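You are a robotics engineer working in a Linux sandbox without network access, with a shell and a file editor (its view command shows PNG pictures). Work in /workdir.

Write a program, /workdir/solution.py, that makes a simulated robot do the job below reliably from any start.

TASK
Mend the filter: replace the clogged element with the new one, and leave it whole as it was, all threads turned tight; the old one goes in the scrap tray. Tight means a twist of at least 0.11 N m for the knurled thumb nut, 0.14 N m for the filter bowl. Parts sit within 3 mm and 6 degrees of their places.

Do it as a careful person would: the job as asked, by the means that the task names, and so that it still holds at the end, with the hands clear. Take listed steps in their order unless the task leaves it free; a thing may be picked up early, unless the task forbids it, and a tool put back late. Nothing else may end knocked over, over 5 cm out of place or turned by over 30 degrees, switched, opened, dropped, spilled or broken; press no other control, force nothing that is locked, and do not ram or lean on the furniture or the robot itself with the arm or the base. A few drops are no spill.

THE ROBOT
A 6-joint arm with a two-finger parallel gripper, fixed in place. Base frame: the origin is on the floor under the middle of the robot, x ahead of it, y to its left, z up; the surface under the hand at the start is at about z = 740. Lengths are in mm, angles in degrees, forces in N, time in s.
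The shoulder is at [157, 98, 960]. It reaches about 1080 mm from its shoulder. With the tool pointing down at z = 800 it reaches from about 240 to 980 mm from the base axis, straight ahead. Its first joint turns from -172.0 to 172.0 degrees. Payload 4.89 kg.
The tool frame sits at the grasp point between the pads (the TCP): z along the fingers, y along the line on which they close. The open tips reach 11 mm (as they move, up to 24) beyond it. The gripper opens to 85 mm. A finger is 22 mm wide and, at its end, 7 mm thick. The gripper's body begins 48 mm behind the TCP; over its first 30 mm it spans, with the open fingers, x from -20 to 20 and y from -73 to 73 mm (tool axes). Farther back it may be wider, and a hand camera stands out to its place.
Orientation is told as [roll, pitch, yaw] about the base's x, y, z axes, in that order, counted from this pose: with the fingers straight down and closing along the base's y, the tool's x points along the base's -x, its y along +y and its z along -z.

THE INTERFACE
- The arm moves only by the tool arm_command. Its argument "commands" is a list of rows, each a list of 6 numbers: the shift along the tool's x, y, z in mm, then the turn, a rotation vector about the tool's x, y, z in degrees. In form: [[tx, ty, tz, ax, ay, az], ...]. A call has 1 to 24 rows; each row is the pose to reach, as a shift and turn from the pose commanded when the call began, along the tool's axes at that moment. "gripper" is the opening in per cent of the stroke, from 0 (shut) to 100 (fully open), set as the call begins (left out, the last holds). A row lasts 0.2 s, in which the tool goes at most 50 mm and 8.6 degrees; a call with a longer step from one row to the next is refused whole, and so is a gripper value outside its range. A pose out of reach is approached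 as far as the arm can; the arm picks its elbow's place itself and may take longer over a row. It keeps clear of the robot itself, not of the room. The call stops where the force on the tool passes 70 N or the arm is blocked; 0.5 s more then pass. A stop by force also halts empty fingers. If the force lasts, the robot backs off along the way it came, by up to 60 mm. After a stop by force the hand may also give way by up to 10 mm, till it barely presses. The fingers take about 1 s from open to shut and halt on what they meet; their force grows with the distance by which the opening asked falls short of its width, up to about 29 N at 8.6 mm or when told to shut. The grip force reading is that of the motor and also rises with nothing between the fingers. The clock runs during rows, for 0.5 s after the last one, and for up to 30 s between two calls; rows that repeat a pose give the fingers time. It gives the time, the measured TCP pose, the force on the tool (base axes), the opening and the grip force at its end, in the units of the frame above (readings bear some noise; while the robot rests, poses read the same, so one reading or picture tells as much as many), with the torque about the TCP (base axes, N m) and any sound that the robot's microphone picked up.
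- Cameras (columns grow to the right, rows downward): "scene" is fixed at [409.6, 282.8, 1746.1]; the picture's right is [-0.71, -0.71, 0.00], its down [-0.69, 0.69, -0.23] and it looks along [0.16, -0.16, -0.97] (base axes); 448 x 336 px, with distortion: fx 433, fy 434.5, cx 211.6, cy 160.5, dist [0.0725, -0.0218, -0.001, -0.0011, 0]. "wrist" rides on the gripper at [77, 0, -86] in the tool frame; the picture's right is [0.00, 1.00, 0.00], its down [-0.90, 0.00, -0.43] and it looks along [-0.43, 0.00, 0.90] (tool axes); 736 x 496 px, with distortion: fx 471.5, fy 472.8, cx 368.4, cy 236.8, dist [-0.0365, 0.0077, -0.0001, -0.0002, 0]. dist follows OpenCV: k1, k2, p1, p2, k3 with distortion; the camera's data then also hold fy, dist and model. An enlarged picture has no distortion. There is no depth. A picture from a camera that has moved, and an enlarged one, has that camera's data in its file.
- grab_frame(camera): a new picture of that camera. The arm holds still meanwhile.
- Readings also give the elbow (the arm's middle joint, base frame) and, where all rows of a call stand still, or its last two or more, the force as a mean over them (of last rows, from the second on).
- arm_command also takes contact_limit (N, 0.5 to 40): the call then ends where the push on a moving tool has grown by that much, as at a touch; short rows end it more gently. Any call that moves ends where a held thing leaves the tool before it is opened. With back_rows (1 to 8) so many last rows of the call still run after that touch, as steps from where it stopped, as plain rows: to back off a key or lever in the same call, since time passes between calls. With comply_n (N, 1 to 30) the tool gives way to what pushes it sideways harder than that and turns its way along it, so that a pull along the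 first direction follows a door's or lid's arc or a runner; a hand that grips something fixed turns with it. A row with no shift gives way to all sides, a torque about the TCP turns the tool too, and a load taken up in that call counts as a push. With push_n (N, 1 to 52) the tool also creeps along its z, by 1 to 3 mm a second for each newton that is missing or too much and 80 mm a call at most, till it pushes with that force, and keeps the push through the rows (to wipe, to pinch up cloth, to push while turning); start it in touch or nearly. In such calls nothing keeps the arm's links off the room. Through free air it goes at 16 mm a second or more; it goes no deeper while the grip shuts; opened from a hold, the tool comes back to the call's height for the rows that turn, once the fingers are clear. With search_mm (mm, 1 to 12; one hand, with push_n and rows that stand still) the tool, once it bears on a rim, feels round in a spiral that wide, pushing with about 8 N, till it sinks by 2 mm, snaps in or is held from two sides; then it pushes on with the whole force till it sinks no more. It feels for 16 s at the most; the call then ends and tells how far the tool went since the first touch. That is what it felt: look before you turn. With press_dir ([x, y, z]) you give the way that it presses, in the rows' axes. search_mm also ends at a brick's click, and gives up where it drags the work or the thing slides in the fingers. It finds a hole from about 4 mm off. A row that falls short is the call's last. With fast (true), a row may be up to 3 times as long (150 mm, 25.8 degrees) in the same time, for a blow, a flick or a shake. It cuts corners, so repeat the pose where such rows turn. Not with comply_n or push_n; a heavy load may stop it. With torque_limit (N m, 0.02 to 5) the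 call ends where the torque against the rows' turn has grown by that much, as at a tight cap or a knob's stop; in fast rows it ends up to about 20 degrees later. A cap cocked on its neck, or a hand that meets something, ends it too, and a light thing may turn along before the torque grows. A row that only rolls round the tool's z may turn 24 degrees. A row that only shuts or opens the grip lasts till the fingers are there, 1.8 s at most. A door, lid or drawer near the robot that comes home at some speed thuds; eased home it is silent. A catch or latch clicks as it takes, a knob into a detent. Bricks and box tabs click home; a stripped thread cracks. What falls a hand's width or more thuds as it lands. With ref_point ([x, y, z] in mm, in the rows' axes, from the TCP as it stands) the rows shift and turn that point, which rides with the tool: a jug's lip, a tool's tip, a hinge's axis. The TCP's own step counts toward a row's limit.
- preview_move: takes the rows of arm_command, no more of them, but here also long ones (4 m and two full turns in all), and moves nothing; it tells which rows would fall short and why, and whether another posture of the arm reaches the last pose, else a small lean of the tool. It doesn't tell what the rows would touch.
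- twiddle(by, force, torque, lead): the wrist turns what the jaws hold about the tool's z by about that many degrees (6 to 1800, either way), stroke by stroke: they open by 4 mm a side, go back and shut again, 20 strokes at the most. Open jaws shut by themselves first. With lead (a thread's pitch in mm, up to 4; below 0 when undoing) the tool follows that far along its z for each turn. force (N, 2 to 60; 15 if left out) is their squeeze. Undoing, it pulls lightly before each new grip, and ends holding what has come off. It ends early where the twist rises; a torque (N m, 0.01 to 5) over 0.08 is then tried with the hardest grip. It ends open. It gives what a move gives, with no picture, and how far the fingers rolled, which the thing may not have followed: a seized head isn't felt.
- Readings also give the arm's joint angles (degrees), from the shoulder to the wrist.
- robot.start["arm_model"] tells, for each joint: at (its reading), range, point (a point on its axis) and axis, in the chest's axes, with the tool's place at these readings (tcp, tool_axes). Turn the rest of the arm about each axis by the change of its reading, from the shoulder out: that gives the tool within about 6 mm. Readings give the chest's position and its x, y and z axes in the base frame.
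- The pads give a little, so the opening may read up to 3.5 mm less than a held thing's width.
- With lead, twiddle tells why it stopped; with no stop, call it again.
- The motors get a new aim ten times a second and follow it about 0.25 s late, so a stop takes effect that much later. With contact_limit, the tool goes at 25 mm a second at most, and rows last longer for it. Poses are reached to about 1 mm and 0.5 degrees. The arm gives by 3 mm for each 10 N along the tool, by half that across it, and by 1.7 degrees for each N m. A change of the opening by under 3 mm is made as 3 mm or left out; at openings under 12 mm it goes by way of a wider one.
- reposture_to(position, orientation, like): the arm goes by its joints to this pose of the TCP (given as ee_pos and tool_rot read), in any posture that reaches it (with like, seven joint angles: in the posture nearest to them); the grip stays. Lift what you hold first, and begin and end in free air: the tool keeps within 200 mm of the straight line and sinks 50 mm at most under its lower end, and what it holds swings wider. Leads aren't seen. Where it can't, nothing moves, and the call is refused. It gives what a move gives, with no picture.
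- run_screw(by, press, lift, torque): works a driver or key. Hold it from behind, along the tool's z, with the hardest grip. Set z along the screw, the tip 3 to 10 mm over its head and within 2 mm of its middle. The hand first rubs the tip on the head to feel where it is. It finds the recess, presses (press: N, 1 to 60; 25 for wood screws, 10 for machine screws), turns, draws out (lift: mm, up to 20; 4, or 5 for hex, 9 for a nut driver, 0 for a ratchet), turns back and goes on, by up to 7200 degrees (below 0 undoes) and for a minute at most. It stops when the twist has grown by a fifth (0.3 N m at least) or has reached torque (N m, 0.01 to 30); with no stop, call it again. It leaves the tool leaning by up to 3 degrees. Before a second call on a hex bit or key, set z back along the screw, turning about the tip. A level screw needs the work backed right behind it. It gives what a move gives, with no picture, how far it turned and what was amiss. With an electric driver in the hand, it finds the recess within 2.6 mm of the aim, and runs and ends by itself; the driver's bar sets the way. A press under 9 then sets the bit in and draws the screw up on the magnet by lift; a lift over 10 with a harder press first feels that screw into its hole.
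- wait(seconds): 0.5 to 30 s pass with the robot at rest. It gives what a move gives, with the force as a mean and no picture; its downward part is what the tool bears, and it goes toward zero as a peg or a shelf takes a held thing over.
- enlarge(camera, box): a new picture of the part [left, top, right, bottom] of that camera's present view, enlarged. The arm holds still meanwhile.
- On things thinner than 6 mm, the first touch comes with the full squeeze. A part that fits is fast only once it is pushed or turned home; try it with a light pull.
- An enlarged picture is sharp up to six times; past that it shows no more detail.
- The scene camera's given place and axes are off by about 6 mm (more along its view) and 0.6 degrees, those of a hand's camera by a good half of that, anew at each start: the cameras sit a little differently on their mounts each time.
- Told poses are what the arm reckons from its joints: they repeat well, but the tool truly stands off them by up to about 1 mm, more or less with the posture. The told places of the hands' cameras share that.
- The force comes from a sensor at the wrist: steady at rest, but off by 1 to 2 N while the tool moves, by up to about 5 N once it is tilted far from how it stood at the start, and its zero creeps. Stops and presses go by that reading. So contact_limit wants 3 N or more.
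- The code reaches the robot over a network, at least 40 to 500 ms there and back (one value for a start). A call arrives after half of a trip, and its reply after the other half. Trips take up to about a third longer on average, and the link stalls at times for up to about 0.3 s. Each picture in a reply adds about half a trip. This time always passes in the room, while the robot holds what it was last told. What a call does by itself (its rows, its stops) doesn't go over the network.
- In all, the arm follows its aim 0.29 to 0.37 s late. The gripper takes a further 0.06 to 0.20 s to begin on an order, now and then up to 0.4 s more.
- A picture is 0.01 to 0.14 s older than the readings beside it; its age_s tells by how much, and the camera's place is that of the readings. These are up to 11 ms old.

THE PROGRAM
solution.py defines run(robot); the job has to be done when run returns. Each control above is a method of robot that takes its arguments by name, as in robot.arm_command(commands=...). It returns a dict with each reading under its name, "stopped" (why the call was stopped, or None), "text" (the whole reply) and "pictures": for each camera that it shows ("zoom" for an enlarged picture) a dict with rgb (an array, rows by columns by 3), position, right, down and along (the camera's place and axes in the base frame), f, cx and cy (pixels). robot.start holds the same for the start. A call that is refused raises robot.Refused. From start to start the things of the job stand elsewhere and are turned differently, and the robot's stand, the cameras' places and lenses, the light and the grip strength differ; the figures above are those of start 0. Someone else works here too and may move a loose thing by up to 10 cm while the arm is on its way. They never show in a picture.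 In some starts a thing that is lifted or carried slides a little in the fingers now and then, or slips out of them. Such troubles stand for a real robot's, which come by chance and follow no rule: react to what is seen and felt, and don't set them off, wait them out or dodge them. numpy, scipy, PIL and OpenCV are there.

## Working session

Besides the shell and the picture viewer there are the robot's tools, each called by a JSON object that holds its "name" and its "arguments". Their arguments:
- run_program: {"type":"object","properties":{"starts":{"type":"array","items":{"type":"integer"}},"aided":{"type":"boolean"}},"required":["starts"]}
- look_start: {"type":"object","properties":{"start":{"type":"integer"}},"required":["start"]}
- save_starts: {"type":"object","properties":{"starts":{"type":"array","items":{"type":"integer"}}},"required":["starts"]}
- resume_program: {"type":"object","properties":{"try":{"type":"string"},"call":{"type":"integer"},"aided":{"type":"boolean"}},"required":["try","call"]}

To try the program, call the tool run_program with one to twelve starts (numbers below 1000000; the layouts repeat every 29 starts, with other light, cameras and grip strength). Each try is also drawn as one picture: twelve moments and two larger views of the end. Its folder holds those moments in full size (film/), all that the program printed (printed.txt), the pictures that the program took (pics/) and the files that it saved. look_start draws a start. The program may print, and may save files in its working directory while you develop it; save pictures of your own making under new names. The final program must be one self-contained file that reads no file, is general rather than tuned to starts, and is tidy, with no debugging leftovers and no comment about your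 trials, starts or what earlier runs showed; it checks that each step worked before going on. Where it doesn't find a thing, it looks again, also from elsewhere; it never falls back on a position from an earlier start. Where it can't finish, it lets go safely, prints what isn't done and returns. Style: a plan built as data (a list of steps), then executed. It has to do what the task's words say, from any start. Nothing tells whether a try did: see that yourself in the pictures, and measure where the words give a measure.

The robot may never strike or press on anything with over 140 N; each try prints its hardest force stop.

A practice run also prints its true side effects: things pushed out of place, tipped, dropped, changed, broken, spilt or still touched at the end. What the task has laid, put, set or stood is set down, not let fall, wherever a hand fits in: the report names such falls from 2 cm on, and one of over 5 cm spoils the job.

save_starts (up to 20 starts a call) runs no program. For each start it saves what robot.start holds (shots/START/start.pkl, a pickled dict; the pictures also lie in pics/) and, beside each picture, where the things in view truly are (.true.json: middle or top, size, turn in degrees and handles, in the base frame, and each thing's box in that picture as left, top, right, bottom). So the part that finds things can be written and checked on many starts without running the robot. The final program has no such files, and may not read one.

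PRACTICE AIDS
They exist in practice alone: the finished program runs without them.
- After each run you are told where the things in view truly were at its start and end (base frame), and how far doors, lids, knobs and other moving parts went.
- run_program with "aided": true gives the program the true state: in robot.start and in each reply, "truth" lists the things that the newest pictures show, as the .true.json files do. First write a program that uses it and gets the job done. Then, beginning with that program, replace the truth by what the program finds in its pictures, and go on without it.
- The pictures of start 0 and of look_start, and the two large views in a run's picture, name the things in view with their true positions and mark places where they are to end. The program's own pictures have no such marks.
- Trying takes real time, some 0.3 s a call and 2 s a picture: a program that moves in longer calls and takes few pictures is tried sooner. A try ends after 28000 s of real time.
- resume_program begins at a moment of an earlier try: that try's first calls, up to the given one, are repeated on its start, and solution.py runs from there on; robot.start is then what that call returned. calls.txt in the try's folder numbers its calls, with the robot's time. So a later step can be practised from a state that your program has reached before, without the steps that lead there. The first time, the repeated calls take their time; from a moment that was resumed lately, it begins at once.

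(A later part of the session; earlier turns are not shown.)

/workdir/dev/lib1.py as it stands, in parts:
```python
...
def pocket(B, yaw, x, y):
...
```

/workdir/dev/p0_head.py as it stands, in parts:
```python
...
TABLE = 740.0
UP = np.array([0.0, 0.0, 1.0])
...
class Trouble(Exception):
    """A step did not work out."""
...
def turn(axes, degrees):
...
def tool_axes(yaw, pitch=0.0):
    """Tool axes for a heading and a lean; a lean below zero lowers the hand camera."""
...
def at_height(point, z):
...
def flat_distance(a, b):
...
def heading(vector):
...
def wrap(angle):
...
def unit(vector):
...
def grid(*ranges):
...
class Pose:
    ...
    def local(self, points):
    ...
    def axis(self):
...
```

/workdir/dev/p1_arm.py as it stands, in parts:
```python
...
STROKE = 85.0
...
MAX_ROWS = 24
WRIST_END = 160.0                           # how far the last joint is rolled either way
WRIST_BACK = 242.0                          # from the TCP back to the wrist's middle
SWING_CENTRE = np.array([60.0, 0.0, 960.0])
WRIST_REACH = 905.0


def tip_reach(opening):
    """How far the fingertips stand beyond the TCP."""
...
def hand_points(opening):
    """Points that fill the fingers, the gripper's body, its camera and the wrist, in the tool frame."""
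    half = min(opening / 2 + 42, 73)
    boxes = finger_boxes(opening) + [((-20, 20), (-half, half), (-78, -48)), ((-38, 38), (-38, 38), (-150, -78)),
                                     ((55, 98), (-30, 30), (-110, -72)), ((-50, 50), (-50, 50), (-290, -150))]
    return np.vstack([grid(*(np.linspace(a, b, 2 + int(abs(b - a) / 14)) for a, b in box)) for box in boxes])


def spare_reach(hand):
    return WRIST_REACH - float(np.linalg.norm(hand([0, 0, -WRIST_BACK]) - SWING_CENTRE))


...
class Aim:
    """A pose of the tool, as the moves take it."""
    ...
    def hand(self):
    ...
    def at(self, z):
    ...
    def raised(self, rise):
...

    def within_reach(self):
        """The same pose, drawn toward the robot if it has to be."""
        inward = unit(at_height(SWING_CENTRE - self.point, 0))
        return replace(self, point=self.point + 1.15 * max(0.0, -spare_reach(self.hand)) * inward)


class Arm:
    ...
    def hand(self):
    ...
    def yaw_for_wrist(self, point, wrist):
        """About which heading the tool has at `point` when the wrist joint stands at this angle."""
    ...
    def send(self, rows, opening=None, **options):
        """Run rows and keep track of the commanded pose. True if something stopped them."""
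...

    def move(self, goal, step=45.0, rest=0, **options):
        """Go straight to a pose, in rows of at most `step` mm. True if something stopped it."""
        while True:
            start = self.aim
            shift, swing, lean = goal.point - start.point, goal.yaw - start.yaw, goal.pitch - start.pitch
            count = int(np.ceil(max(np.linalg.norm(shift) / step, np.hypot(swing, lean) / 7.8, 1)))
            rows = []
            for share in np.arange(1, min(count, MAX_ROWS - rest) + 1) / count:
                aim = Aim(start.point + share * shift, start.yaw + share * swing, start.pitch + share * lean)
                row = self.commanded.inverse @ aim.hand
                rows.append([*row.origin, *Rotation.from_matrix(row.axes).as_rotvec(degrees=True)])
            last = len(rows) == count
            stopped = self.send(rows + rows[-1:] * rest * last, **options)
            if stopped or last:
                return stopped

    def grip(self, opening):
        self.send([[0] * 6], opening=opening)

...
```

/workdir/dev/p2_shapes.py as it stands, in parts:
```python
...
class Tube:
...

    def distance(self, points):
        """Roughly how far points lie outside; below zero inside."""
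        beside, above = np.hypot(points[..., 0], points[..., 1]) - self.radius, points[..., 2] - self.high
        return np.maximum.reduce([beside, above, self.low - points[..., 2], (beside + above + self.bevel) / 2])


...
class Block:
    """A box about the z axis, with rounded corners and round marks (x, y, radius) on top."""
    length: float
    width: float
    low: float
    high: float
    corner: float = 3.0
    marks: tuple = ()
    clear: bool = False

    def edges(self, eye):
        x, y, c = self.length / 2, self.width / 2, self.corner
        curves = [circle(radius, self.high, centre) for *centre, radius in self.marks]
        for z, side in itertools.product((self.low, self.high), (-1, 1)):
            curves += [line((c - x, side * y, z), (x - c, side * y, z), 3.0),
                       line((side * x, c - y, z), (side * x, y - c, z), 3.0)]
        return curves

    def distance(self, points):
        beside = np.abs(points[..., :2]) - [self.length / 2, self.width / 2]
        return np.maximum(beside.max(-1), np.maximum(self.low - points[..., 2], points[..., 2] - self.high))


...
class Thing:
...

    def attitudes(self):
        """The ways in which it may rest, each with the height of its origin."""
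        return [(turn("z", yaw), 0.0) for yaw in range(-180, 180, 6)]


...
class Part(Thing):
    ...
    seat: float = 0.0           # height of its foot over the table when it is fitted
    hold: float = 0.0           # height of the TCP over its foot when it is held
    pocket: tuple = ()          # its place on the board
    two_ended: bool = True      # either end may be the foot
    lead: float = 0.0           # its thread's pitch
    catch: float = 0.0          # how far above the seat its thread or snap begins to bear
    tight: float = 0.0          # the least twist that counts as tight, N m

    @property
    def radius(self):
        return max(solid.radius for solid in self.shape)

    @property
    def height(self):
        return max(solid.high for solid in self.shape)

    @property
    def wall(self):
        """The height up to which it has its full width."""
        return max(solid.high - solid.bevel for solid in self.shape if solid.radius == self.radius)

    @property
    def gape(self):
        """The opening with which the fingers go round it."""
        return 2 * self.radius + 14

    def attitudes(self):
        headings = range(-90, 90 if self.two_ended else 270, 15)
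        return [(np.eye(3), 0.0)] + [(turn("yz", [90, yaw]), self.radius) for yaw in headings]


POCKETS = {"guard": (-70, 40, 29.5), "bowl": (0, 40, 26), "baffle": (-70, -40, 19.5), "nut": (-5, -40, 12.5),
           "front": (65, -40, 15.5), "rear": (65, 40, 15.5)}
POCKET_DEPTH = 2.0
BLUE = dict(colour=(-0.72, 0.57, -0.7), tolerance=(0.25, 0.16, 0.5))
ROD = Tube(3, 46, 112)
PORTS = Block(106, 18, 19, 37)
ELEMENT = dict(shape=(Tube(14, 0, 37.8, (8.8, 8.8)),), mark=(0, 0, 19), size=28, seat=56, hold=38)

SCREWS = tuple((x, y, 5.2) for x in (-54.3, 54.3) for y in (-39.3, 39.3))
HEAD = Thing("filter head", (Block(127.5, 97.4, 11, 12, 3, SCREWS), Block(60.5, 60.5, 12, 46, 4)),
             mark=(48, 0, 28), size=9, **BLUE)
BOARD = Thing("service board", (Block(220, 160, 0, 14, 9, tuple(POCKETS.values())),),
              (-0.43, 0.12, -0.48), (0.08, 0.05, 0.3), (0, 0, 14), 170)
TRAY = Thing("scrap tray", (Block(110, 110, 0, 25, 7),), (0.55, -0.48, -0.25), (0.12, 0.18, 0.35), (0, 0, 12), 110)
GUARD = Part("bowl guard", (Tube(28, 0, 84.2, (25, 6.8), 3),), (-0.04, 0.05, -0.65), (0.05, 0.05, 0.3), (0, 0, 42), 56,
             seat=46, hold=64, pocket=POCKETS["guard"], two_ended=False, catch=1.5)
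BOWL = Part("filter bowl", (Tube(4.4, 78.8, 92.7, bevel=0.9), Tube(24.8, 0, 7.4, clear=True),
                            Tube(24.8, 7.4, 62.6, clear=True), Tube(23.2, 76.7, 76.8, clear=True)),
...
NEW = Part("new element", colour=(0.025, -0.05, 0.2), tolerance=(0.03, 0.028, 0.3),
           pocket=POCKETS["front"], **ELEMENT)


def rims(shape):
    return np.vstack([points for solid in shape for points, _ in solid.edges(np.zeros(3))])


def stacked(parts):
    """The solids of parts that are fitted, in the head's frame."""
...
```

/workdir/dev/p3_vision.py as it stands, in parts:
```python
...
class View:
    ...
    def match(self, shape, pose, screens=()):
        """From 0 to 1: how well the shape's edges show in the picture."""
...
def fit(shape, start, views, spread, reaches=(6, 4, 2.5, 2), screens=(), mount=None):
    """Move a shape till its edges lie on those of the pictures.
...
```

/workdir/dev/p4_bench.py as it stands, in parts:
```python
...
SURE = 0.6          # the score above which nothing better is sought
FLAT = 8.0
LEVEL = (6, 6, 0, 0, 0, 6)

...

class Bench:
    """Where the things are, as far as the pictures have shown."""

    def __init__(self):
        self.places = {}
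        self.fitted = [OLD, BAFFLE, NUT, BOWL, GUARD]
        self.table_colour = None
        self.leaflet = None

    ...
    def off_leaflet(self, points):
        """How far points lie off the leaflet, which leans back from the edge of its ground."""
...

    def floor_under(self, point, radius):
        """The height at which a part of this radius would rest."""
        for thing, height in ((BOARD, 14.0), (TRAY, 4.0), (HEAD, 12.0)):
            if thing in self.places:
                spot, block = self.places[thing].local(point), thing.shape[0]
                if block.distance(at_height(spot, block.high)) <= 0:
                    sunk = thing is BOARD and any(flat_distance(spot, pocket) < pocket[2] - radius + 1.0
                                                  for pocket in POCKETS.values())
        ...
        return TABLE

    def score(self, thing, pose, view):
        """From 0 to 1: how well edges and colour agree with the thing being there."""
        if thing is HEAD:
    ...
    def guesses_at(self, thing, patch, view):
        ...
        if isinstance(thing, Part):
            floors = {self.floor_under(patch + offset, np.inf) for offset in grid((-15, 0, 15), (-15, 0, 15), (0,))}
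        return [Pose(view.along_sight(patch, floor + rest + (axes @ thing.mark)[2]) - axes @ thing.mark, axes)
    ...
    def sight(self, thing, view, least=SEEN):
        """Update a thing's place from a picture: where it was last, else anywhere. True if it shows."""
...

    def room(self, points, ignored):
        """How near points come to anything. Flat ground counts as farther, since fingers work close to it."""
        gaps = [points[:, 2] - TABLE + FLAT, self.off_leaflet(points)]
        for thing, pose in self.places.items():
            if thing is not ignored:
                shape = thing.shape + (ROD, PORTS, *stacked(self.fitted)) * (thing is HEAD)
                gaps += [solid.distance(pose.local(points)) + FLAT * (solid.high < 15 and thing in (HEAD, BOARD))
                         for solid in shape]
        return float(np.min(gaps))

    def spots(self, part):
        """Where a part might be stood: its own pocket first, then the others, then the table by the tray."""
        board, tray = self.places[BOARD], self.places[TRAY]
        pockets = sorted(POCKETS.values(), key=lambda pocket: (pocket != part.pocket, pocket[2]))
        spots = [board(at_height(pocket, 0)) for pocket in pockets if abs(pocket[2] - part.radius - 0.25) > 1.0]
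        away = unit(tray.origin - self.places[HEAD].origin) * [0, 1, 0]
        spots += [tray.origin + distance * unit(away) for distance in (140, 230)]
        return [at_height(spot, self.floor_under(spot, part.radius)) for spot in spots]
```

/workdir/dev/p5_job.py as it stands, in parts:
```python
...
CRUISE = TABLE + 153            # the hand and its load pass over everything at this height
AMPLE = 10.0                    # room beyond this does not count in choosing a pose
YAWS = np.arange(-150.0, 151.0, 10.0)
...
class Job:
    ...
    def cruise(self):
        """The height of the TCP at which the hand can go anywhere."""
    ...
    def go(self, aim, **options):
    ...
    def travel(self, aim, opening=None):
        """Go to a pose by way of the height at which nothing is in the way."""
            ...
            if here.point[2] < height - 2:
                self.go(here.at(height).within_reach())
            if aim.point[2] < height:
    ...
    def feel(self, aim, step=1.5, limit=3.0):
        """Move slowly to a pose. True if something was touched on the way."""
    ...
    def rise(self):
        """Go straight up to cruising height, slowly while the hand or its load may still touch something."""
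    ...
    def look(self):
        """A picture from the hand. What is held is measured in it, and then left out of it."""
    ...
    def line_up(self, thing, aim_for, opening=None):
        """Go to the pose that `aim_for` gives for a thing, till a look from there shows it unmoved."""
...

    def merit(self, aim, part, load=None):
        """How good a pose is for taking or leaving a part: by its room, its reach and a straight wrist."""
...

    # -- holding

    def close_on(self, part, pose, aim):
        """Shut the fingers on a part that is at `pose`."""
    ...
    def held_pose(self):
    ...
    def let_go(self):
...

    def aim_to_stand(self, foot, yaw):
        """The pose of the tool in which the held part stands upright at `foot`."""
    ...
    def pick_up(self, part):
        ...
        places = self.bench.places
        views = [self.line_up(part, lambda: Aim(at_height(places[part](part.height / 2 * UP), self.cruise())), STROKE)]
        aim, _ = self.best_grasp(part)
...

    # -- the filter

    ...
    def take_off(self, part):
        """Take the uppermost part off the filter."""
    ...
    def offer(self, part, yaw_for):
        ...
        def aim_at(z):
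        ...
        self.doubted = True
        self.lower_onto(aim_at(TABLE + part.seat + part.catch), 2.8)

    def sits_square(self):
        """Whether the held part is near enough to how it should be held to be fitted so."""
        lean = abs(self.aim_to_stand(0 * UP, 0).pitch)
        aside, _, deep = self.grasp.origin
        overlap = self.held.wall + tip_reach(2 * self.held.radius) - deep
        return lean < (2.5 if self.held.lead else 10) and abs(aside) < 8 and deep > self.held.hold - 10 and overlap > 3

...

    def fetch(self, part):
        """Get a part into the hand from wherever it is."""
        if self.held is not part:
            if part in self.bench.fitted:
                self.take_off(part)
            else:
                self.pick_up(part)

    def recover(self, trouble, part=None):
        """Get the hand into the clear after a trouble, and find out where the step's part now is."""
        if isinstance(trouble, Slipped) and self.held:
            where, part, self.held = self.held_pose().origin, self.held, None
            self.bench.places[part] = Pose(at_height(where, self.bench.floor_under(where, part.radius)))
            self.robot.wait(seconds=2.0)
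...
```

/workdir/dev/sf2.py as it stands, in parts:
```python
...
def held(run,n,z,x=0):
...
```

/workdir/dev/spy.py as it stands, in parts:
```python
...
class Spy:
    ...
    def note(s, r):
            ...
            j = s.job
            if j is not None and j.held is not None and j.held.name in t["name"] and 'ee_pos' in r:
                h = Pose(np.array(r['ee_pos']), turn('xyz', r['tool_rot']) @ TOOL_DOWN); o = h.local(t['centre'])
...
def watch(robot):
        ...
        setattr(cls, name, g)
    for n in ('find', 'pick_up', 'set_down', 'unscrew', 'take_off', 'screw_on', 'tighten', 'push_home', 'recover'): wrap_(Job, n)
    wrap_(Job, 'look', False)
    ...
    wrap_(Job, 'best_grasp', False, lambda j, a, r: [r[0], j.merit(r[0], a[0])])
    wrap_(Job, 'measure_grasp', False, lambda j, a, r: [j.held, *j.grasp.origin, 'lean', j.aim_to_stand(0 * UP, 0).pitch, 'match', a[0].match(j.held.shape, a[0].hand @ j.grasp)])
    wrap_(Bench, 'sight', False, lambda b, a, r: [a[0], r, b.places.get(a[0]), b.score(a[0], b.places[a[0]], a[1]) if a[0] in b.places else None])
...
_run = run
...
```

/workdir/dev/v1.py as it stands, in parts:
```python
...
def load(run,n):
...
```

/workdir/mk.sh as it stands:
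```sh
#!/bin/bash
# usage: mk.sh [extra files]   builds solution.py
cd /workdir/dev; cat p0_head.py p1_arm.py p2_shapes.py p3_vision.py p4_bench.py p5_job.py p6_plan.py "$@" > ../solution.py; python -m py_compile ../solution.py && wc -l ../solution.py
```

```bash
cd /workdir; python - <<'E'
import pickle,numpy as np,json,glob
print({tuple(np.round(pickle.load(open(f'shots/{s}/start.pkl','rb'))['chest position'])) for s in range(40)})
L=set()
for s in range(40):
    m=pickle.load(open(f'shots/{s}/start.pkl','rb'))['arm_model']; p=np.array(m['point']); a=np.array(m['axis'])
    n=a[1]; pl=lambda v: np.linalg.norm(v-n*(v@n))
    L.add((tuple(p[0]),round(pl(p[3]-p[1])),round(pl(p[4]-p[3])),round((p[5]-p[0])@n),round((p[5]-p[6])@a[5]),round((np.array(m['tcp'])-p[5])@a[6])))
print(L)
E
cat lay.py | head -30; python lay.py | head -32
```

```text
{(np.float64(0.0), np.float64(-0.0), np.float64(960.0))}
{((np.float64(60.0), np.float64(0.0), np.float64(0.0)), 425, 392, 134, 100, 242)}
import json,pickle,glob,numpy as np
for i in range(40):
    try: d=pickle.load(open(f'shots/{i}/start.pkl','rb'))
    except: continue
    T={}
    for c in ('scene','wrist'):
        for t in json.load(open(f'shots/{i}/pics/000_{c}.true.json'))['things']:
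            T[t['name']]=t
    s=f"{i:2d} ee{np.round(d['ee_pos']).astype(int).tolist()} sh{d['chest position'][2]:.0f} "
    for n in ('filter head','new element','scrap tray','filter service board'):
        if n in T:
            t=T[n]; s+=f"| {n.split()[-1]} {[int(v) for v in t.get('centre',t.get('top'))]} y{t['yaw']:.0f} t{t.get('tilt')} "
    s+=str([k for k in T if k not in ('filter head','new element','scrap tray','filter service board','filter bowl','bowl guard')])
    print(s)
 0 ee[521, -270, 1058] sh960 | head [686, 140, 796] y-121 t0 | element [534, 428, 773] y-107 t0 | tray [549, -48, 752] y-78 t0 []
 1 ee[362, 408, 1066] sh960 | head [707, 168, 796] y-80 t0 | element [733, 416, 773] y15 t0 | tray [710, -13, 744] y-128 tNone []
 2 ee[390, 413, 1006] sh960 | head [670, 170, 796] y-71 t0 | element [671, 434, 773] y131 t0 | tray [614, -1, 744] y-92 tNone | board [720, 421, 747] y-97 t0 []
 3 ee[502, -122, 1094] sh960 | head [880, 155, 796] y-72 t0 | element [869, 302, 754] y17 t90 | tray [744, -21, 752] y-91 t0 []
 4 ee[538, 156, 1081] sh960 | head [754, 212, 796] y-74 t0 | element [832, 442, 773] y162 t0 | tray [777, 13, 752] y-126 t0 ['clogged element']
 5 ee[524, 362, 1041] sh960 | head [668, 212, 796] y-82 t0 | element [597, 441, 773] y-169 t0 | tray [601, 51, 752] y-105 t0 | board [636, 547, 747] y-89 t0 []
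 6 ee[561, 105, 1084] sh960 | head [746, 55, 796] y-34 t0 | element [690, 359, 773] y17 t0 | tray [710, -106, 752] y-95 t0 | board [740, 342, 747] y-90 t0 ['clogged element']
 7 ee[510, -93, 1026] sh960 | head [704, 112, 796] y-118 t0 | element [614, 310, 773] y46 t0 | tray [678, -65, 752] y-84 t0 []
 8 ee[547, 42, 1034] sh960 | head [646, 186, 796] y-116 t0 | element [616, 361, 773] y171 t0 | tray [574, 6, 752] y-55 t0 ['clogged element']
 9 ee[542, -143, 1106] sh960 | head [664, 225, 796] y-78 t0 | element [665, 405, 754] y-170 t90 | tray [673, 47, 752] y-75 t0 ['clogged element']
10 ee[464, 250, 1040] sh960 | head [764, 271, 796] y-113 t0 | element [719, 577, 773] y86 t0 | tray [697, 105, 752] y-74 t0 ['baffle disc', 'clogged element']
11 ee[585, -86, 1034] sh960 | head [801, 146, 796] y-105 t0 | element [745, 322, 773] y-135 t0 | tray [745, -52, 752] y-115 t0 []
12 ee[559, 34, 1003] sh960 | head [705, 353, 796] y-84 t0 | element [676, 509, 773] y32 t0 | tray [651, 100, 752] y-54 t0 []
13 ee[602, 42, 1110] sh960 | head [760, 70, 796] y-156 t0 | element [769, 242, 754] y59 t90 | tray [667, -82, 752] y-101 t0 ['clogged element']
14 ee[268, 345, 1024] sh960 | head [547, 214, 796] y-102 t0 | element [658, 360, 773] y148 t0 | tray [593, 6, 744] y-92 tNone ['baffle disc', 'clogged element']
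15 ee[437, -53, 1019] sh960 | head [698, 205, 796] y-145 t0 | element [737, 415, 759] y25 t0 | tray [640, 45, 752] y-90 t0 ['clogged element']
16 ee[512, -90, 1044] sh960 | head [732, 244, 796] y-74 t0 | element [717, 379, 754] y-16 t90 | tray [661, 66, 752] y-101 t0 ['clogged element']
17 ee[536, 181, 1078] sh960 | head [653, 126, 796] y-83 t0 | element [529, 338, 754] y73 t90 | tray [707, -77, 744] y-102 tNone | board [662, 375, 747] y-107 t0 ['knurled thumb nut', 'clogged element']
18 ee[515, -106, 1030] sh960 | head [656, 169, 796] y-117 t0 | element [635, 319, 773] y-62 t0 | tray [584, -52, 752] y-103 t0 ['baffle disc', 'clogged element']
19 ee[316, 424, 1082] sh960 | head [829, 191, 796] y-114 t0 | element [787, 349, 773] y-112 t0 | tray [773, 21, 744] y-66 tNone []
20 ee[538, -188, 1047] sh960 | head [611, 185, 796] y-63 t0 | element [673, 457, 773] y-114 t0 | tray [687, 19, 752] y-95 t0 ['clogged element']
21 ee[319, 521, 1106] sh960 | head [689, 236, 796] y-87 t0 | element [627, 518, 754] y64 t90 | tray [697, 69, 744] y-82 tNone []
22 ee[375, 290, 1110] sh960 | head [699, 305, 796] y-134 t0 | element [666, 567, 773] y111 t0 | tray [684, 139, 744] y-107 tNone []
23 ee[549, -51, 1077] sh960 | head [694, 282, 796] y-108 t0 | element [663, 442, 773] y-162 t0 | tray [728, 99, 752] y-82 t0 ['baffle disc', 'clogged element']
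24 ee[540, 147, 1057] sh960 | head [812, 264, 796] y-106 t0 | element [646, 403, 754] y87 t90 | tray [713, 100, 752] y-91 t0 ['clogged element']
25 ee[387, 287, 1103] sh960 | head [715, 136, 796] y-117 t0 | element [782, 388, 773] y44 t0 | tray [796, -26, 744] y-80 tNone ['baffle disc', 'clogged element']
26 ee[513, -183, 1013] sh960 | head [668, 283, 796] y-63 t0 | element [761, 517, 773] y-156 t0 | tray [746, 112, 744] y-61 tNone []
27 ee[375, 460, 1021] sh960 | head [723, 251, 796] y-131 t0 | element [749, 506, 773] y-16 t0 | tray [690, 95, 744] y-90 tNone ['clogged element']
28 ee[445, -45, 1042] sh960 | head [750, 185, 796] y-112 t0 | element [784, 389, 773] y151 t0 | tray [758, 11, 752] y-110 t0 []
29 ee[501, 316, 1074] sh960 | head [686, 140, 796] y-121 t0 | element [534, 428, 773] y-107 t0 | tray [549, -48, 744] y-78 tNone | board [590, 423, 747] y-87 t0 ['clogged element']
30 ee[489, -170, 1073] sh960 | head [707, 168, 796] y-80 t0 | element [733, 416, 773] y15 t0 | tray [710, -13, 752] y-128 t0 ['clogged element']
31 ee[572, 276, 1064] sh960 | head [670, 170, 796] y-71 t0 | element [671, 434, 773] y131 t0 | tray [614, -1, 752] y-92 t0 | board [720, 421, 747] y-97 t0 ['clogged element', 'air filter leaflet']
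```

View /workdir/pics/all_scene.png

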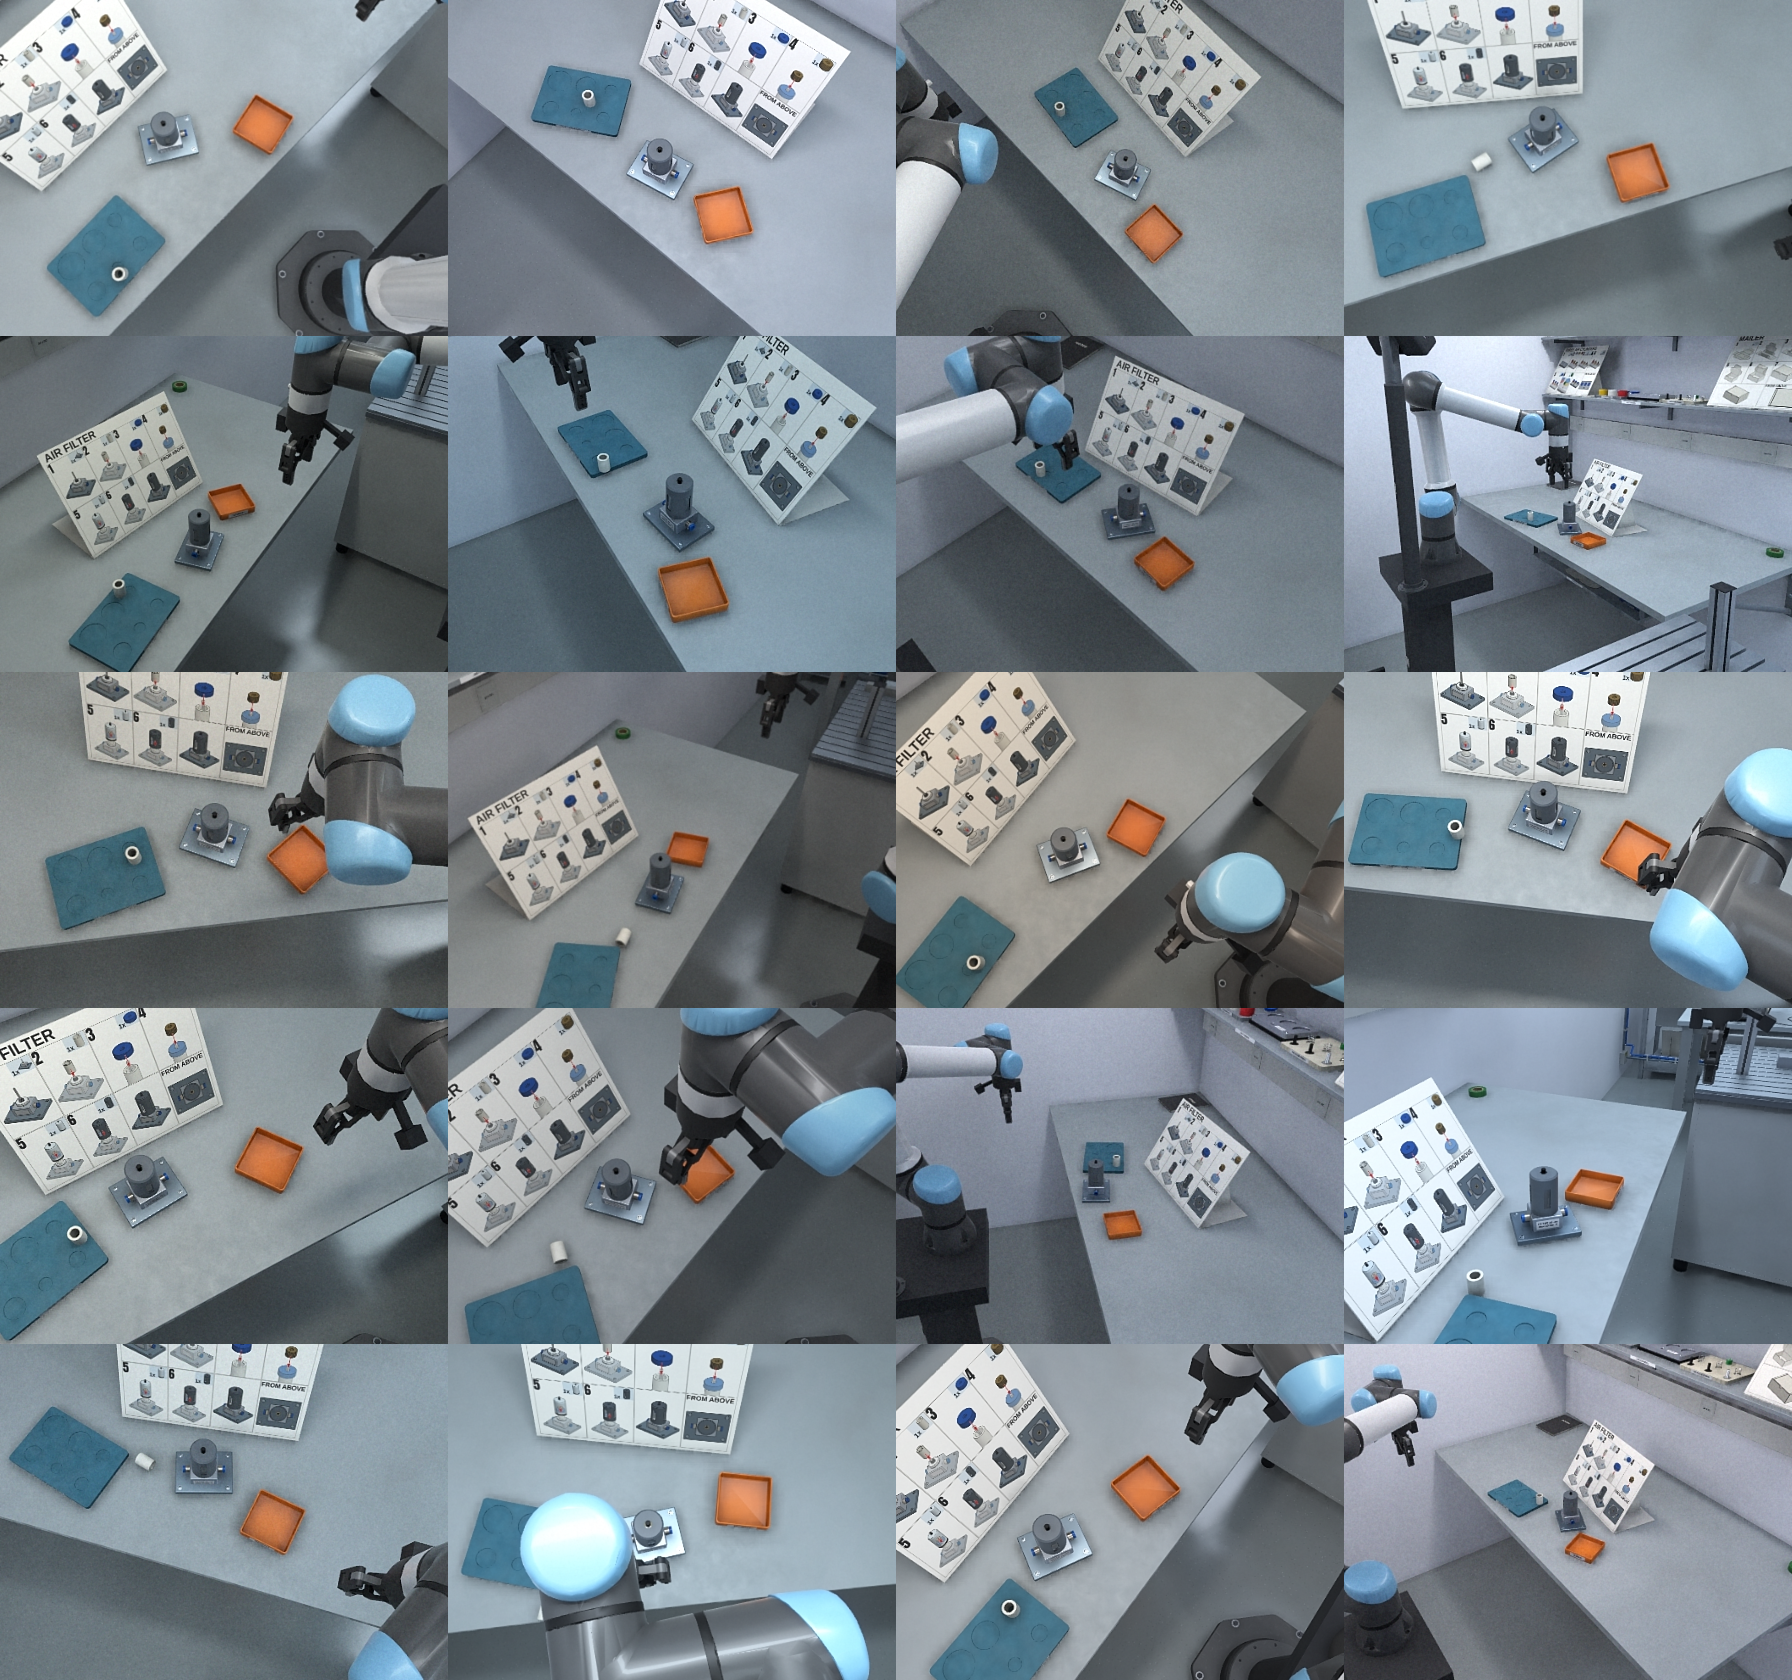

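```bash
cd /workdir/dev; cp -r /workdir/dev /workdir/dev_020 2>/dev/null; python - <<'E'
import re
def sub(f,a,b,n=1):
    s=open(f).read(); assert s.count(a)>=1,(f,a); s=s.replace(a,b) if n==0 else s.replace(a,b,n); open(f,'w').write(s)

# ---- arm
sub('p1_arm.py','''WRIST_BACK = 242.0                          # from the TCP back to the wrist's middle
SWING_CENTRE = np.array([60.0, 0.0, 960.0])
WRIST_REACH = 905.0
''','''SWING_CENTRE = np.array([60.0, 0.0, 960.0])
WRIST_LINKS = (133.5, 100.0, 242.0)         # from the forearm to the TCP: sideways, onward, along the tool
ARM_REACH = 811.0                           # upper arm and forearm, nearly stretched
''')
sub('p1_arm.py','''    return np.vstack([grid(*(np.linspace(a, b, 2 + int(abs(b - a) / 14)) for a, b in box)) for box in boxes])''',
'''    return np.vstack([grid(*(np.linspace(a, b, 2 + int(abs(b - a) / (8 if box[2][1] > -48 else 20))) for a, b in box))
                      for box in boxes])''')
sub('p1_arm.py','''    return WRIST_REACH - float(np.linalg.norm(hand([0, 0, -WRIST_BACK]) - SWING_CENTRE))
''','''    """How much farther the arm could stretch than it has to for this pose."""
    sideways, onward, along = WRIST_LINKS
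    wrist = hand([0, 0, -along]) - SWING_CENTRE
    swing = np.arctan2(wrist[1], wrist[0]) - np.arcsin(sideways / max(np.hypot(*wrist[:2]), sideways))
    side = np.array([-np.sin(swing), np.cos(swing), 0.0])
    return ARM_REACH - float(np.linalg.norm(wrist - sideways * side - onward * unit(np.cross(hand.axis, side))))
''')
sub('p1_arm.py','''        inward = unit(at_height(SWING_CENTRE - self.point, 0))
        return replace(self, point=self.point + 1.15 * max(0.0, -spare_reach(self.hand)) * inward)
''','''        aim, inward = self, unit(at_height(SWING_CENTRE - self.point, 0))
        for _ in range(3):
            aim = replace(aim, point=aim.point + max(0.0, -spare_reach(aim.hand)) * inward)
        return aim
''')
s=open('p1_arm.py').read()
a=s.index('    def move(self'); b=s.index('    def grip(self')
s=s[:a]+'''    def move(self, goal, step=40.0, rest=0, **options):
        """Go to a pose as straight as the reach allows, in rows of `step` mm. True if something stopped it."""
        start = self.aim
        shift, swing, lean = goal.point - start.point, goal.yaw - start.yaw, goal.pitch - start.pitch
        count = int(np.ceil(max(np.linalg.norm(shift) / step, np.hypot(swing, lean) / 7.6, 1)))
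        way = [Aim(start.point + share * shift, start.yaw + share * swing, start.pitch + share * lean).within_reach()
               for share in np.minimum(np.arange(1, count + rest + 1) / count, 1)]
        for done in range(0, len(way), MAX_ROWS):
            rows = [self.commanded.inverse @ aim.hand for aim in way[done:done + MAX_ROWS]]
            rows = [[*row.origin, *Rotation.from_matrix(row.axes).as_rotvec(degrees=True)] for row in rows]
            if self.send(rows, **options):
                return True
        return False

    def wriggle(self):
        """Press lightly downward and feel round till what is held sinks off the rim on which it bears."""
        self.send([[0] * 6] * 2, push_n=4.0, search_mm=3.0, press_dir=(-UP @ self.commanded.axes).tolist())

'''+s[b:]
open('p1_arm.py','w').write(s)

# ---- shapes
sub('p2_shapes.py','''    """A box about the z axis, with rounded corners and round marks (x, y, radius) on top."""''',
'''    """A box about the z axis, with rounded corners and round marks (x, y, radius) on top; or just its walls."""''')
sub('p2_shapes.py','''    marks: tuple = ()
    clear: bool = False
''','''    marks: tuple = ()
    wall: float = np.inf
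    clear: bool = False
''')
sub('p2_shapes.py','''    def distance(self, points):
        beside = np.abs(points[..., :2]) - [self.length / 2, self.width / 2]
        return np.maximum(beside.max(-1), np.maximum(self.low - points[..., 2], points[..., 2] - self.high))
''','''    def beside(self, points):
        return (np.abs(points[..., :2]) - [self.length / 2, self.width / 2]).max(-1)

    def distance(self, points):
        beside, z = self.beside(points), points[..., 2]
        return np.maximum.reduce([beside, -beside - self.wall, self.low - z, z - self.high])
''')
sub('p2_shapes.py','''    @property
    def gape(self):''','''    @property
    def middle(self):
        return self.height / 2 * UP

    @property
    def gape(self):''')
sub('p2_shapes.py','''    def attitudes(self):
        headings =''','''    def ends(self, pose):
        """A pose, and the one in which the other end is the foot."""
        return [pose, pose @ Pose(self.height * UP, turn("y", 180))]

    def attitudes(self):
        headings =''')
sub('p2_shapes.py','''def rims(shape):''','''FLOORS = {BOARD: 14.0, TRAY: 4.0, HEAD: 12.0}
TRAY_WALLS = replace(TRAY.shape[0], wall=4.0)


def rims(shape):''')
sub('p2_shapes.py','''pocket=POCKETS["front"], **ELEMENT)


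FLOORS''','''pocket=POCKETS["front"], **ELEMENT)
FLOORS''')

# ---- bench
s=open('p4_bench.py').read()
s=s.replace('FLAT = 8.0\n','')
a=s.index('    def floor_under'); b=s.index('    def score(')
s=s[:a]+'''    def ground(self, points, margin=0.0):
        """The height of the table under each point, or of what lies flat on it within the margin."""
        heights = np.full(len(points), TABLE)
        for thing in FLOORS.keys() & self.places.keys():
            heights[thing.shape[0].beside(self.places[thing].local(points)) < margin] = TABLE + FLOORS[thing]
        return heights

    def resting(self, point, part):
        """Where a part's foot would be if it stood over this point."""
        spot = self.places[BOARD].local(point)
        sunk = any(flat_distance(spot, pocket) < pocket[2] - part.radius + 1.0 for pocket in POCKETS.values())
        return at_height(point, self.ground(point[None])[0] - POCKET_DEPTH * sunk)

'''+s[b:]
s=s.replace('''floors = {self.floor_under(patch + offset, np.inf) for offset in grid((-15, 0, 15), (-15, 0, 15), (0,))}''',
'''floors = set(self.ground(patch + grid((-15, 0, 15), (-15, 0, 15), (0,))))''')
a=s.index('    def room(');
s=s[:a]+'''    def room(self, points, ignored):
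        """How near points come to anything. Fingers work close to the ground, so height over it counts more."""
        gaps = [6.0 + 4.0 * (points[:, 2] - self.ground(points, 2.0)), self.off_leaflet(points)]
        upright = {HEAD: (HEAD.shape[1], ROD, PORTS, *stacked(self.fitted)), TRAY: (TRAY_WALLS,), BOARD: ()}
        for thing, pose in self.places.items():
            if thing is not ignored:
                gaps += [solid.distance(pose.local(points)) for solid in upright.get(thing, thing.shape)]
        return float(np.min(gaps))

    def open_table(self):
        """Places on the table beyond the tray."""
        tray = self.places[TRAY].origin
        away = unit((tray - self.places[HEAD].origin) * [0, 1, 0])
        return [tray + distance * away for distance in (160, 250)]

    def spots(self, part):
        """Where a part might be stood: at the pockets whose rims it would not perch on, its own first."""
        pockets = sorted(POCKETS.values(), key=lambda pocket: (pocket != part.pocket, pocket[2]))
        pockets = [pocket for pocket in pockets if abs(pocket[2] - part.radius - 0.25) > 1.0]
        return [self.resting(spot, part) for spot in [*self.places[BOARD](np.array(pockets) * [1, 1, 0]),
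                                                      *self.open_table()]]
'''
open('p4_bench.py','w').write(s)

# ---- job
s=open('p5_job.py').read()
s=s.replace('.within_reach()','')
s=s.replace('''AMPLE = 10.0  ''','''MOST_LEAN = 60.0                # how far the tool may lean to stand a part up
AMPLE = 10.0  ''')
a=s.index('    def merit('); b=s.index('    # -- holding')
s=s[:a]+'''    def merit(self, aim, part):
        """How good a pose is for taking or leaving a part: by its room, its reach and a straight wrist."""
        room = self.bench.room(aim.hand(hand_points(part.gape)), part)
        reach = min(spare_reach(aim.hand) + 4, spare_reach(aim.at(self.cruise()).hand) + 50)
        wrist = abs(self.arm.yaw_for_wrist(aim.point, 0) - aim.yaw)
        return min(room, reach, WRIST_END - wrist, AMPLE) - abs(aim.yaw) / 100

'''+s[b:]
a=s.index('    def aim_to_stand('); b=s.index('    # -- the filter')
s=s[:a]+'''    @property
    def lean(self):
        """How far the tool has to lean for the held part to be upright."""
        return float(np.degrees(np.arctan2(self.grasp.axis[0], -self.grasp.axis[2])))

    def aim_to_stand(self, foot, yaw):
        return Aim(foot - tool_axes(yaw, self.lean) @ self.grasp.origin, yaw, self.lean)

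    def grasps(self, part):
        """The poses in which the fingers might take a loose part, each with the part's pose as it is meant.

        One that lies is taken aslant from its top, so that it can be stood up; or else from straight above.
        """
        pose = self.bench.places[part]
        if pose.tilt < 45:
            return [(Aim(pose.origin + part.hold * UP, yaw), pose) for yaw in YAWS]
        options = []
        for end, (pitch, about) in itertools.product(part.ends(pose)[:1 + part.two_ended],
                                                     ((-40, 180), (50, 0), (0, 180), (0, 0))):
            yaw = wrap(heading(end.axis) + about)
            pinch = end(max(part.height - 18, min(part.height, 15)) * UP if pitch else part.middle)
            depth = np.clip(part.radius - 8, 6, 20 if pitch else 12)
            aim = Aim(pinch - tool_axes(yaw, pitch)[:, 2] * (tip_reach(2 * part.radius) - depth), yaw, pitch)
            options += [(aim.raised(rise), end) for rise in (0, 3)]
        return options

    def best_grasp(self, part):
        def worth(option):
            aim, pose = option
            return min(self.merit(aim, part), 2.0 if pose.tilt > 45 and not aim.pitch else AMPLE)

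        return max(self.grasps(part), key=worth)

    def hover_at(self, part):
        """Bring the open hand over a loose part and measure that closely. Gives the grasp to be made."""
        places = self.bench.places
        views = [self.line_up(part, lambda: Aim(at_height(places[part](part.middle), self.cruise())), STROKE)]
        for _ in range(3):
            (meant, _), before = self.best_grasp(part), places[part]
            top = before(rims(part.shape))[:, 2].max()
            self.travel(meant.at(max(meant.point[2], top + 10) + 30), part.gape + 10)
            views.append(self.look())
            if not self.bench.sight(part, views[-1]) or flat_distance(before(part.middle), places[part](part.middle)) > 10:
                break
            places[part] = refit(part, places[part], views)
            aim, pose = min(self.grasps(part), key=lambda option: option[0].unlikeness(meant))
            if aim.unlikeness(meant) < 30:
                return aim, pose
        raise Trouble(f"the {part.name} is no longer where it was")

    def pick_up(self, part):
        """Take a loose part, whether it stands or lies."""
        aim, pose = self.hover_at(part)
        self.go(aim.at(self.arm.aim.point[2] - 8), opening=part.gape)
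        if self.feel(aim, 3.0) and self.arm.hand.origin[2] > aim.point[2] + 4:
            raise Trouble(f"the hand met something on its way to the {part.name}")
        self.close_on(part, pose, replace(aim, point=self.arm.hand.origin))
        self.go(self.arm.aim.raised(20), step=8)
        if abs(self.lean) > MOST_LEAN:
            self.lay_down()
            self.pick_up(part)

    def lower_onto(self, aim, slack):
        """Lower the held part till it bears. True if it does so at `aim`, or at most `slack` higher."""
        highest = (aim.hand @ self.grasp).origin[2] + slack
        early = self.arm.aim.point[2] > aim.point[2] + 7 and self.feel(aim.raised(7), 2.5)
        if not (early or self.feel(aim.raised(-6), 1.0)):
            raise Trouble(f"the {self.held.name} finds nothing to rest on")
        if self.held_pose().origin[2] > highest:
            self.look()
        return self.held_pose().origin[2] <= highest

    def leave(self, aim_for):
        """Rest the held part at the pose that `aim_for` gives, let it go and see where it is."""
        part = self.held
        self.travel(aim_for().raised(22))
        self.look()
        aim = aim_for()
        self.go(aim.raised(16))
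        if not self.lower_onto(aim, 4.0 + max(0.0, tip_reach(self.arm.opening) - self.grasp.origin[2]) * (abs(self.lean) < 20)):
            raise Trouble(f"the {part.name} meets something above its place")
        self.bench.places[part] = self.let_go()
        self.rise()
        self.line_up(part, lambda: Aim(at_height(self.bench.places[part](part.middle), self.cruise()), aim.yaw))

    def lay_down(self):
        """Lay the held part on the open table with its top toward the robot, where it can be stood up."""
        part = self.held
        self.line_up(TRAY, lambda: Aim(at_height(self.bench.places[TRAY].origin, self.cruise())))
        spot = max(self.bench.open_table(), key=lambda spot: min(self.bench.room(spot[None] + 20 * UP, part), 70))

        def aim_for():
            pitch = self.lean - np.copysign(90, self.lean)
            yaw = np.clip(wrap(heading(-spot) - heading(tool_axes(0, pitch) @ self.grasp.axis)), -135, 135)
            return Aim(spot + part.radius * UP - tool_axes(yaw, pitch) @ self.grasp(part.middle), yaw, pitch)

        self.leave(aim_for)

    def set_down(self, ground, spots):
        """Stand the held part on the first of the spots that has room; `ground` is what they depend on."""
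        part = self.held
        load = np.vstack([rims(part.shape) * [scale, scale, 1] for scale in (0, 0.5, 1)]) + 4 * UP

        def choice():
            options = []
            for foot in spots():
                merits = [self.merit(self.aim_to_stand(foot, yaw), part) for yaw in YAWS]
                options.append((min(max(merits), self.bench.room(foot + load, part)), foot, YAWS[np.argmax(merits)]))
                if options[-1][0] > 4:
                    break
            return max(options, key=lambda option: option[0])[1:]

        self.line_up(ground, lambda: Aim(at_height(choice()[0], self.cruise()), choice()[1]))
        foot, yaw = choice()
        self.leave(lambda: self.aim_to_stand(foot, yaw))

'''+s[b:]
s=s.replace('''        self.lower_onto(aim_at(TABLE + part.seat + part.catch), 2.8)
''','''        aim = aim_at(TABLE + part.seat + part.catch)
        for _ in range(3):
            if self.lower_onto(aim, 2.8):
                return
            self.arm.wriggle()
            aim = self.arm.aim.at(aim.point[2])
        raise Trouble(f"the {part.name} meets something above its place")
''')
s=s.replace('''        lean = abs(self.aim_to_stand(0 * UP, 0).pitch)
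''','').replace('''        return lean < (2.5 if self.held.lead else 10) and abs(aside) < 8 and deep > self.held.hold - 10 and overlap > 3''',
'''        straight = abs(self.lean) < (2.5 if self.held.lead else 10)
        return straight and abs(aside) < 8 and deep > self.held.hold - 10 and overlap > 3''')
s=s.replace('Pose(at_height(where, self.bench.floor_under(where, part.radius)))','Pose(self.bench.resting(where, part))')
s=s.replace('places[part](part.height / 2 * UP)','places[part](part.middle)')
open('p5_job.py','w').write(s)
sub('p1_arm.py','''    def within_reach(self):''','''    def unlikeness(self, other):
        """Millimetres and degrees by which two poses differ, added up."""
        return np.linalg.norm(self.point - other.point) + abs(wrap(self.yaw - other.yaw)) + abs(self.pitch - other.pitch)

    def within_reach(self):''')
sub('p4_bench.py','''class Bench:''','''def refit(part, pose, views):
    """Measure a loose part in several pictures at once; if it lies, they also tell which end is which."""
    if pose.tilt < 45:
        return fit(part.shape, pose, views, (3, 3, 1, 1, 1, 0))
    fits = [fit(part.shape, end, views, (2, 3, 3, 8, 5, 0)) for end in part.ends(pose)[:2 - part.two_ended]]
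    return max(fits, key=lambda end: sum(view.match(part.shape, end) for view in views))


class Bench:''')
sub('spy.py',"j.aim_to_stand(0 * UP, 0).pitch","j.lean")
sub('spy.py','''j.held.name in t["name"]''','''{'thumb nut': 'knurled thumb nut', 'baffle': 'baffle disc'}.get(j.held.name, j.held.name) == t["name"]''')
sub('spy.py',"'push_home', 'recover')","'push_home', 'recover', 'lay_down')")
E
grep -n "held.name" spy.py | cut -c1-200; /workdir/mk.sh spy.py; cat > t10.py <<'E'
from tv import *
for p,y,pt in (((741.1,375.8,907.1),-30.1,48.5),((979.3,19.1,893.3),84.7,-40),((990.5,6.1,889.7),80.5,-40),((713.4,315.3,912.4),-148.3,-39.7),((980,0,800),0,0)):
    print(round(spare_reach(Aim(np.array(p),y,pt).hand),1))
print(len(hand_points(50)))
E
python t10.py
```

```text
21:            if j is not None and j.held is not None and {'thumb nut': 'knurled thumb nut', 'baffle': 'baffle disc'}.get(j.held.name, j.held.name) == t["name"] and 'ee_pos' in r:
30:        return dict(mount=j.mount.copy(), held=j.held and j.held.name, grasp=P(j.grasp), spun=j.spun, places={t.name: P(p) for t, p in j.bench.places.items()},
1438 ../solution.py
-6.7
-6.9
-6.6
-5.6
-3.4
1430
```

```bash
cd /workdir/dev; cat > ed.py <<'E'
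def sub(f,a,b):
    s=open(f).read(); assert s.count(a)==1,(f,s.count(a),a); open(f,'w').write(s.replace(a,b))
def between(f,a,b,new):
    s=open(f).read(); i=s.index(a); j=s.index(b,i+1) if b else len(s); open(f,'w').write(s[:i]+new+s[j:])
E
python - <<'E'
from ed import *
sub('p5_job.py','''        if abs(self.lean) > MOST_LEAN:
            self.lay_down()
            self.pick_up(part)
''','')
sub('p5_job.py','''    def aim_to_stand(self, foot, yaw):
''','''    def aim_to_stand(self, foot, yaw):
        if abs(self.lean) > MOST_LEAN:
            raise Trouble(f"the {self.held.name} has swung round in the fingers")
''')
sub('p5_job.py','''        if not self.lower_onto(aim, 4.0 + max(0.0, tip_reach(self.arm.opening) - self.grasp.origin[2]) * (abs(self.lean) < 20)):
''','''        lowest = [aim.hand(points)[:, 2].min() for points in (self.grasp(rims(part.shape)), hand_points(self.arm.opening))]
        if not self.lower_onto(aim, 4.0 + lowest[0] - min(lowest)):
''')
between('p5_job.py','    def fetch(','    def recover(','''    def fetch(self, part):
        """Get a part into the hand from wherever it is, held so that it can be stood upright."""
        if self.held is None and part in self.bench.fitted:
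            self.take_off(part)
        elif self.held is None:
            self.pick_up(part)
        if abs(self.lean) > MOST_LEAN:
            self.lay_down()
            self.pick_up(part)

''')
E
cat > off.py <<'E'

_sight0 = Bench.sight
def _off(self, thing, view, *a):
    r = _sight0(self, thing, view, *a)
    if r and thing is HEAD and _spy[0].job.held is not None:
        self.places[HEAD] = Pose(self.places[HEAD].origin + [1.3, -1.1, 0], self.places[HEAD].axes)
    return r
Bench.sight = _off
_spy = []
def run(robot):
    _spy.append(watch(robot)); _run(_spy[0])
E
/workdir/mk.sh spy.py off.py
```

```text
1451 ../solution.py
```

{"name": "run_program", "arguments": {"starts": [3,13,10], "aided": true}}

```text
start 3: the program ran to its end; ended at 728 s after 361 calls; force stops 0; side effects: none; picture: runs/021_start3/film.png
truly, at the start (base frame, mm): filter head middle [880.0, 155.0, 796.0], turned -72.0 degrees; new element middle [869.0, 302.0, 754.0], turned 17.0 degrees; filter bowl middle [880.0, 155.0, 833.0], turned -72.0 degrees; bowl guard middle [880.0, 155.0, 828.0], turned -72.0 degrees; scrap tray top [744.0, -21.0, 744.0], turned -91.0 degrees; scrap tray middle [744.0, -21.0, 752.0], turned -91.0 degrees
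truly, at the end (base frame, mm): filter head middle [880.0, 154.0, 796.0], turned -72.0 degrees; new element middle [880.0, 154.0, 815.0], turned 58.0 degrees; filter bowl middle [880.0, 154.0, 833.0], turned 176.0 degrees; bowl guard middle [880.0, 154.0, 828.0], turned -69.0 degrees; clogged element middle [744.0, -21.0, 763.0], turned -72.0 degrees; scrap tray top [744.0, -21.0, 744.0], turned -91.0 degrees; scrap tray middle [744.0, -21.0, 752.0], turned -91.0 degrees
screw the thumb nut tight: it slipped out of the fingers
The filter is mended.

start 13: the program ran to its end; ended at 770 s after 345 calls; force stops 0; side effects: none; picture: runs/021_start13/film.png
truly, at the start (base frame, mm): filter head middle [760.0, 70.0, 796.0], turned -156.0 degrees; new element middle [769.0, 242.0, 754.0], turned 59.0 degrees; filter bowl middle [760.0, 70.0, 833.0], turned -156.0 degrees; bowl guard middle [760.0, 70.0, 828.0], turned -156.0 degrees; clogged element middle [760.0, 70.0, 815.0], turned -156.0 degrees; scrap tray top [667.0, -82.0, 744.0], turned -101.0 degrees; scrap tray middle [667.0, -82.0, 752.0], turned -101.0 degrees
truly, at the end (base frame, mm): filter head middle [760.0, 69.0, 796.0], turned -156.0 degrees; new element middle [760.0, 69.0, 815.0], turned 140.0 degrees; knurled thumb nut middle [760.0, 69.0, 851.0], turned -82.0 degrees; filter bowl middle [760.0, 69.0, 833.0], turned 88.0 degrees; bowl guard middle [760.0, 69.0, 828.0], turned -157.0 degrees; clogged element middle [666.0, -82.0, 763.0], turned -157.0 degrees; scrap tray top [667.0, -82.0, 744.0], turned -101.0 degrees; scrap tray middle [667.0, -82.0, 752.0], turned -101.0 degrees
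The filter is mended.

start 10: the program ran to its end; ended at 1085 s after 488 calls; force stops 0; side effects: filter bowl is still touched; picture: runs/021_start10/film.png
truly, at the start (base frame, mm): filter head middle [764.0, 271.0, 796.0], turned -113.0 degrees; new element middle [719.0, 577.0, 773.0], turned 86.0 degrees; baffle disc middle [764.0, 271.0, 839.0], turned -113.0 degrees; filter bowl middle [764.0, 271.0, 833.0], turned -113.0 degrees; bowl guard middle [764.0, 271.0, 828.0], turned -113.0 degrees; clogged element middle [764.0, 271.0, 815.0], turned -113.0 degrees; scrap tray top [697.0, 105.0, 744.0], turned -74.0 degrees; scrap tray middle [697.0, 105.0, 752.0], turned -74.0 degrees
truly, at the end (base frame, mm): filter head middle [765.0, 271.0, 796.0], turned -113.0 degrees; new element middle [719.0, 577.0, 773.0], turned 86.0 degrees; baffle disc middle [765.0, 271.0, 839.0], turned -113.0 degrees; knurled thumb nut middle [765.0, 271.0, 851.0], turned -113.0 degrees; filter bowl middle [737.0, 577.0, 929.0], turned -44.0 degrees; bowl guard middle [739.0, 534.0, 796.0], turned -143.0 degrees; clogged element middle [765.0, 271.0, 815.0], turned -113.0 degrees; scrap tray top [697.0, 105.0, 744.0], turned -74.0 degrees; filter service board middle [766.0, 604.0, 747.0], turned -78.0 degrees
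unscrew the bowl: the service board does not keep still
unscrew the bowl: the service board does not keep still
unscrew the bowl: the service board does not keep still
unscrew the bowl: the service board does not keep still
unscrew the bowl: the service board does not keep still
unscrew the bowl: the service board does not keep still
unscrew the bowl: the service board does not keep still
let go safely: the service board does not keep still
let go safely: the service board does not keep still
let go safely: the service board does not keep still
let go safely: the service board does not keep still
let go safely: the service board does not keep still
let go safely: the service board does not keep still
let go safely: the service board does not keep still
Not done: unscrew the bowl; unscrew the thumb nut; lift off the baffle; put the clogged element in the scrap tray; fit the new element; fit the baffle; screw the thumb nut tight; screw the bowl tight; push the guard home; take the hand away
```

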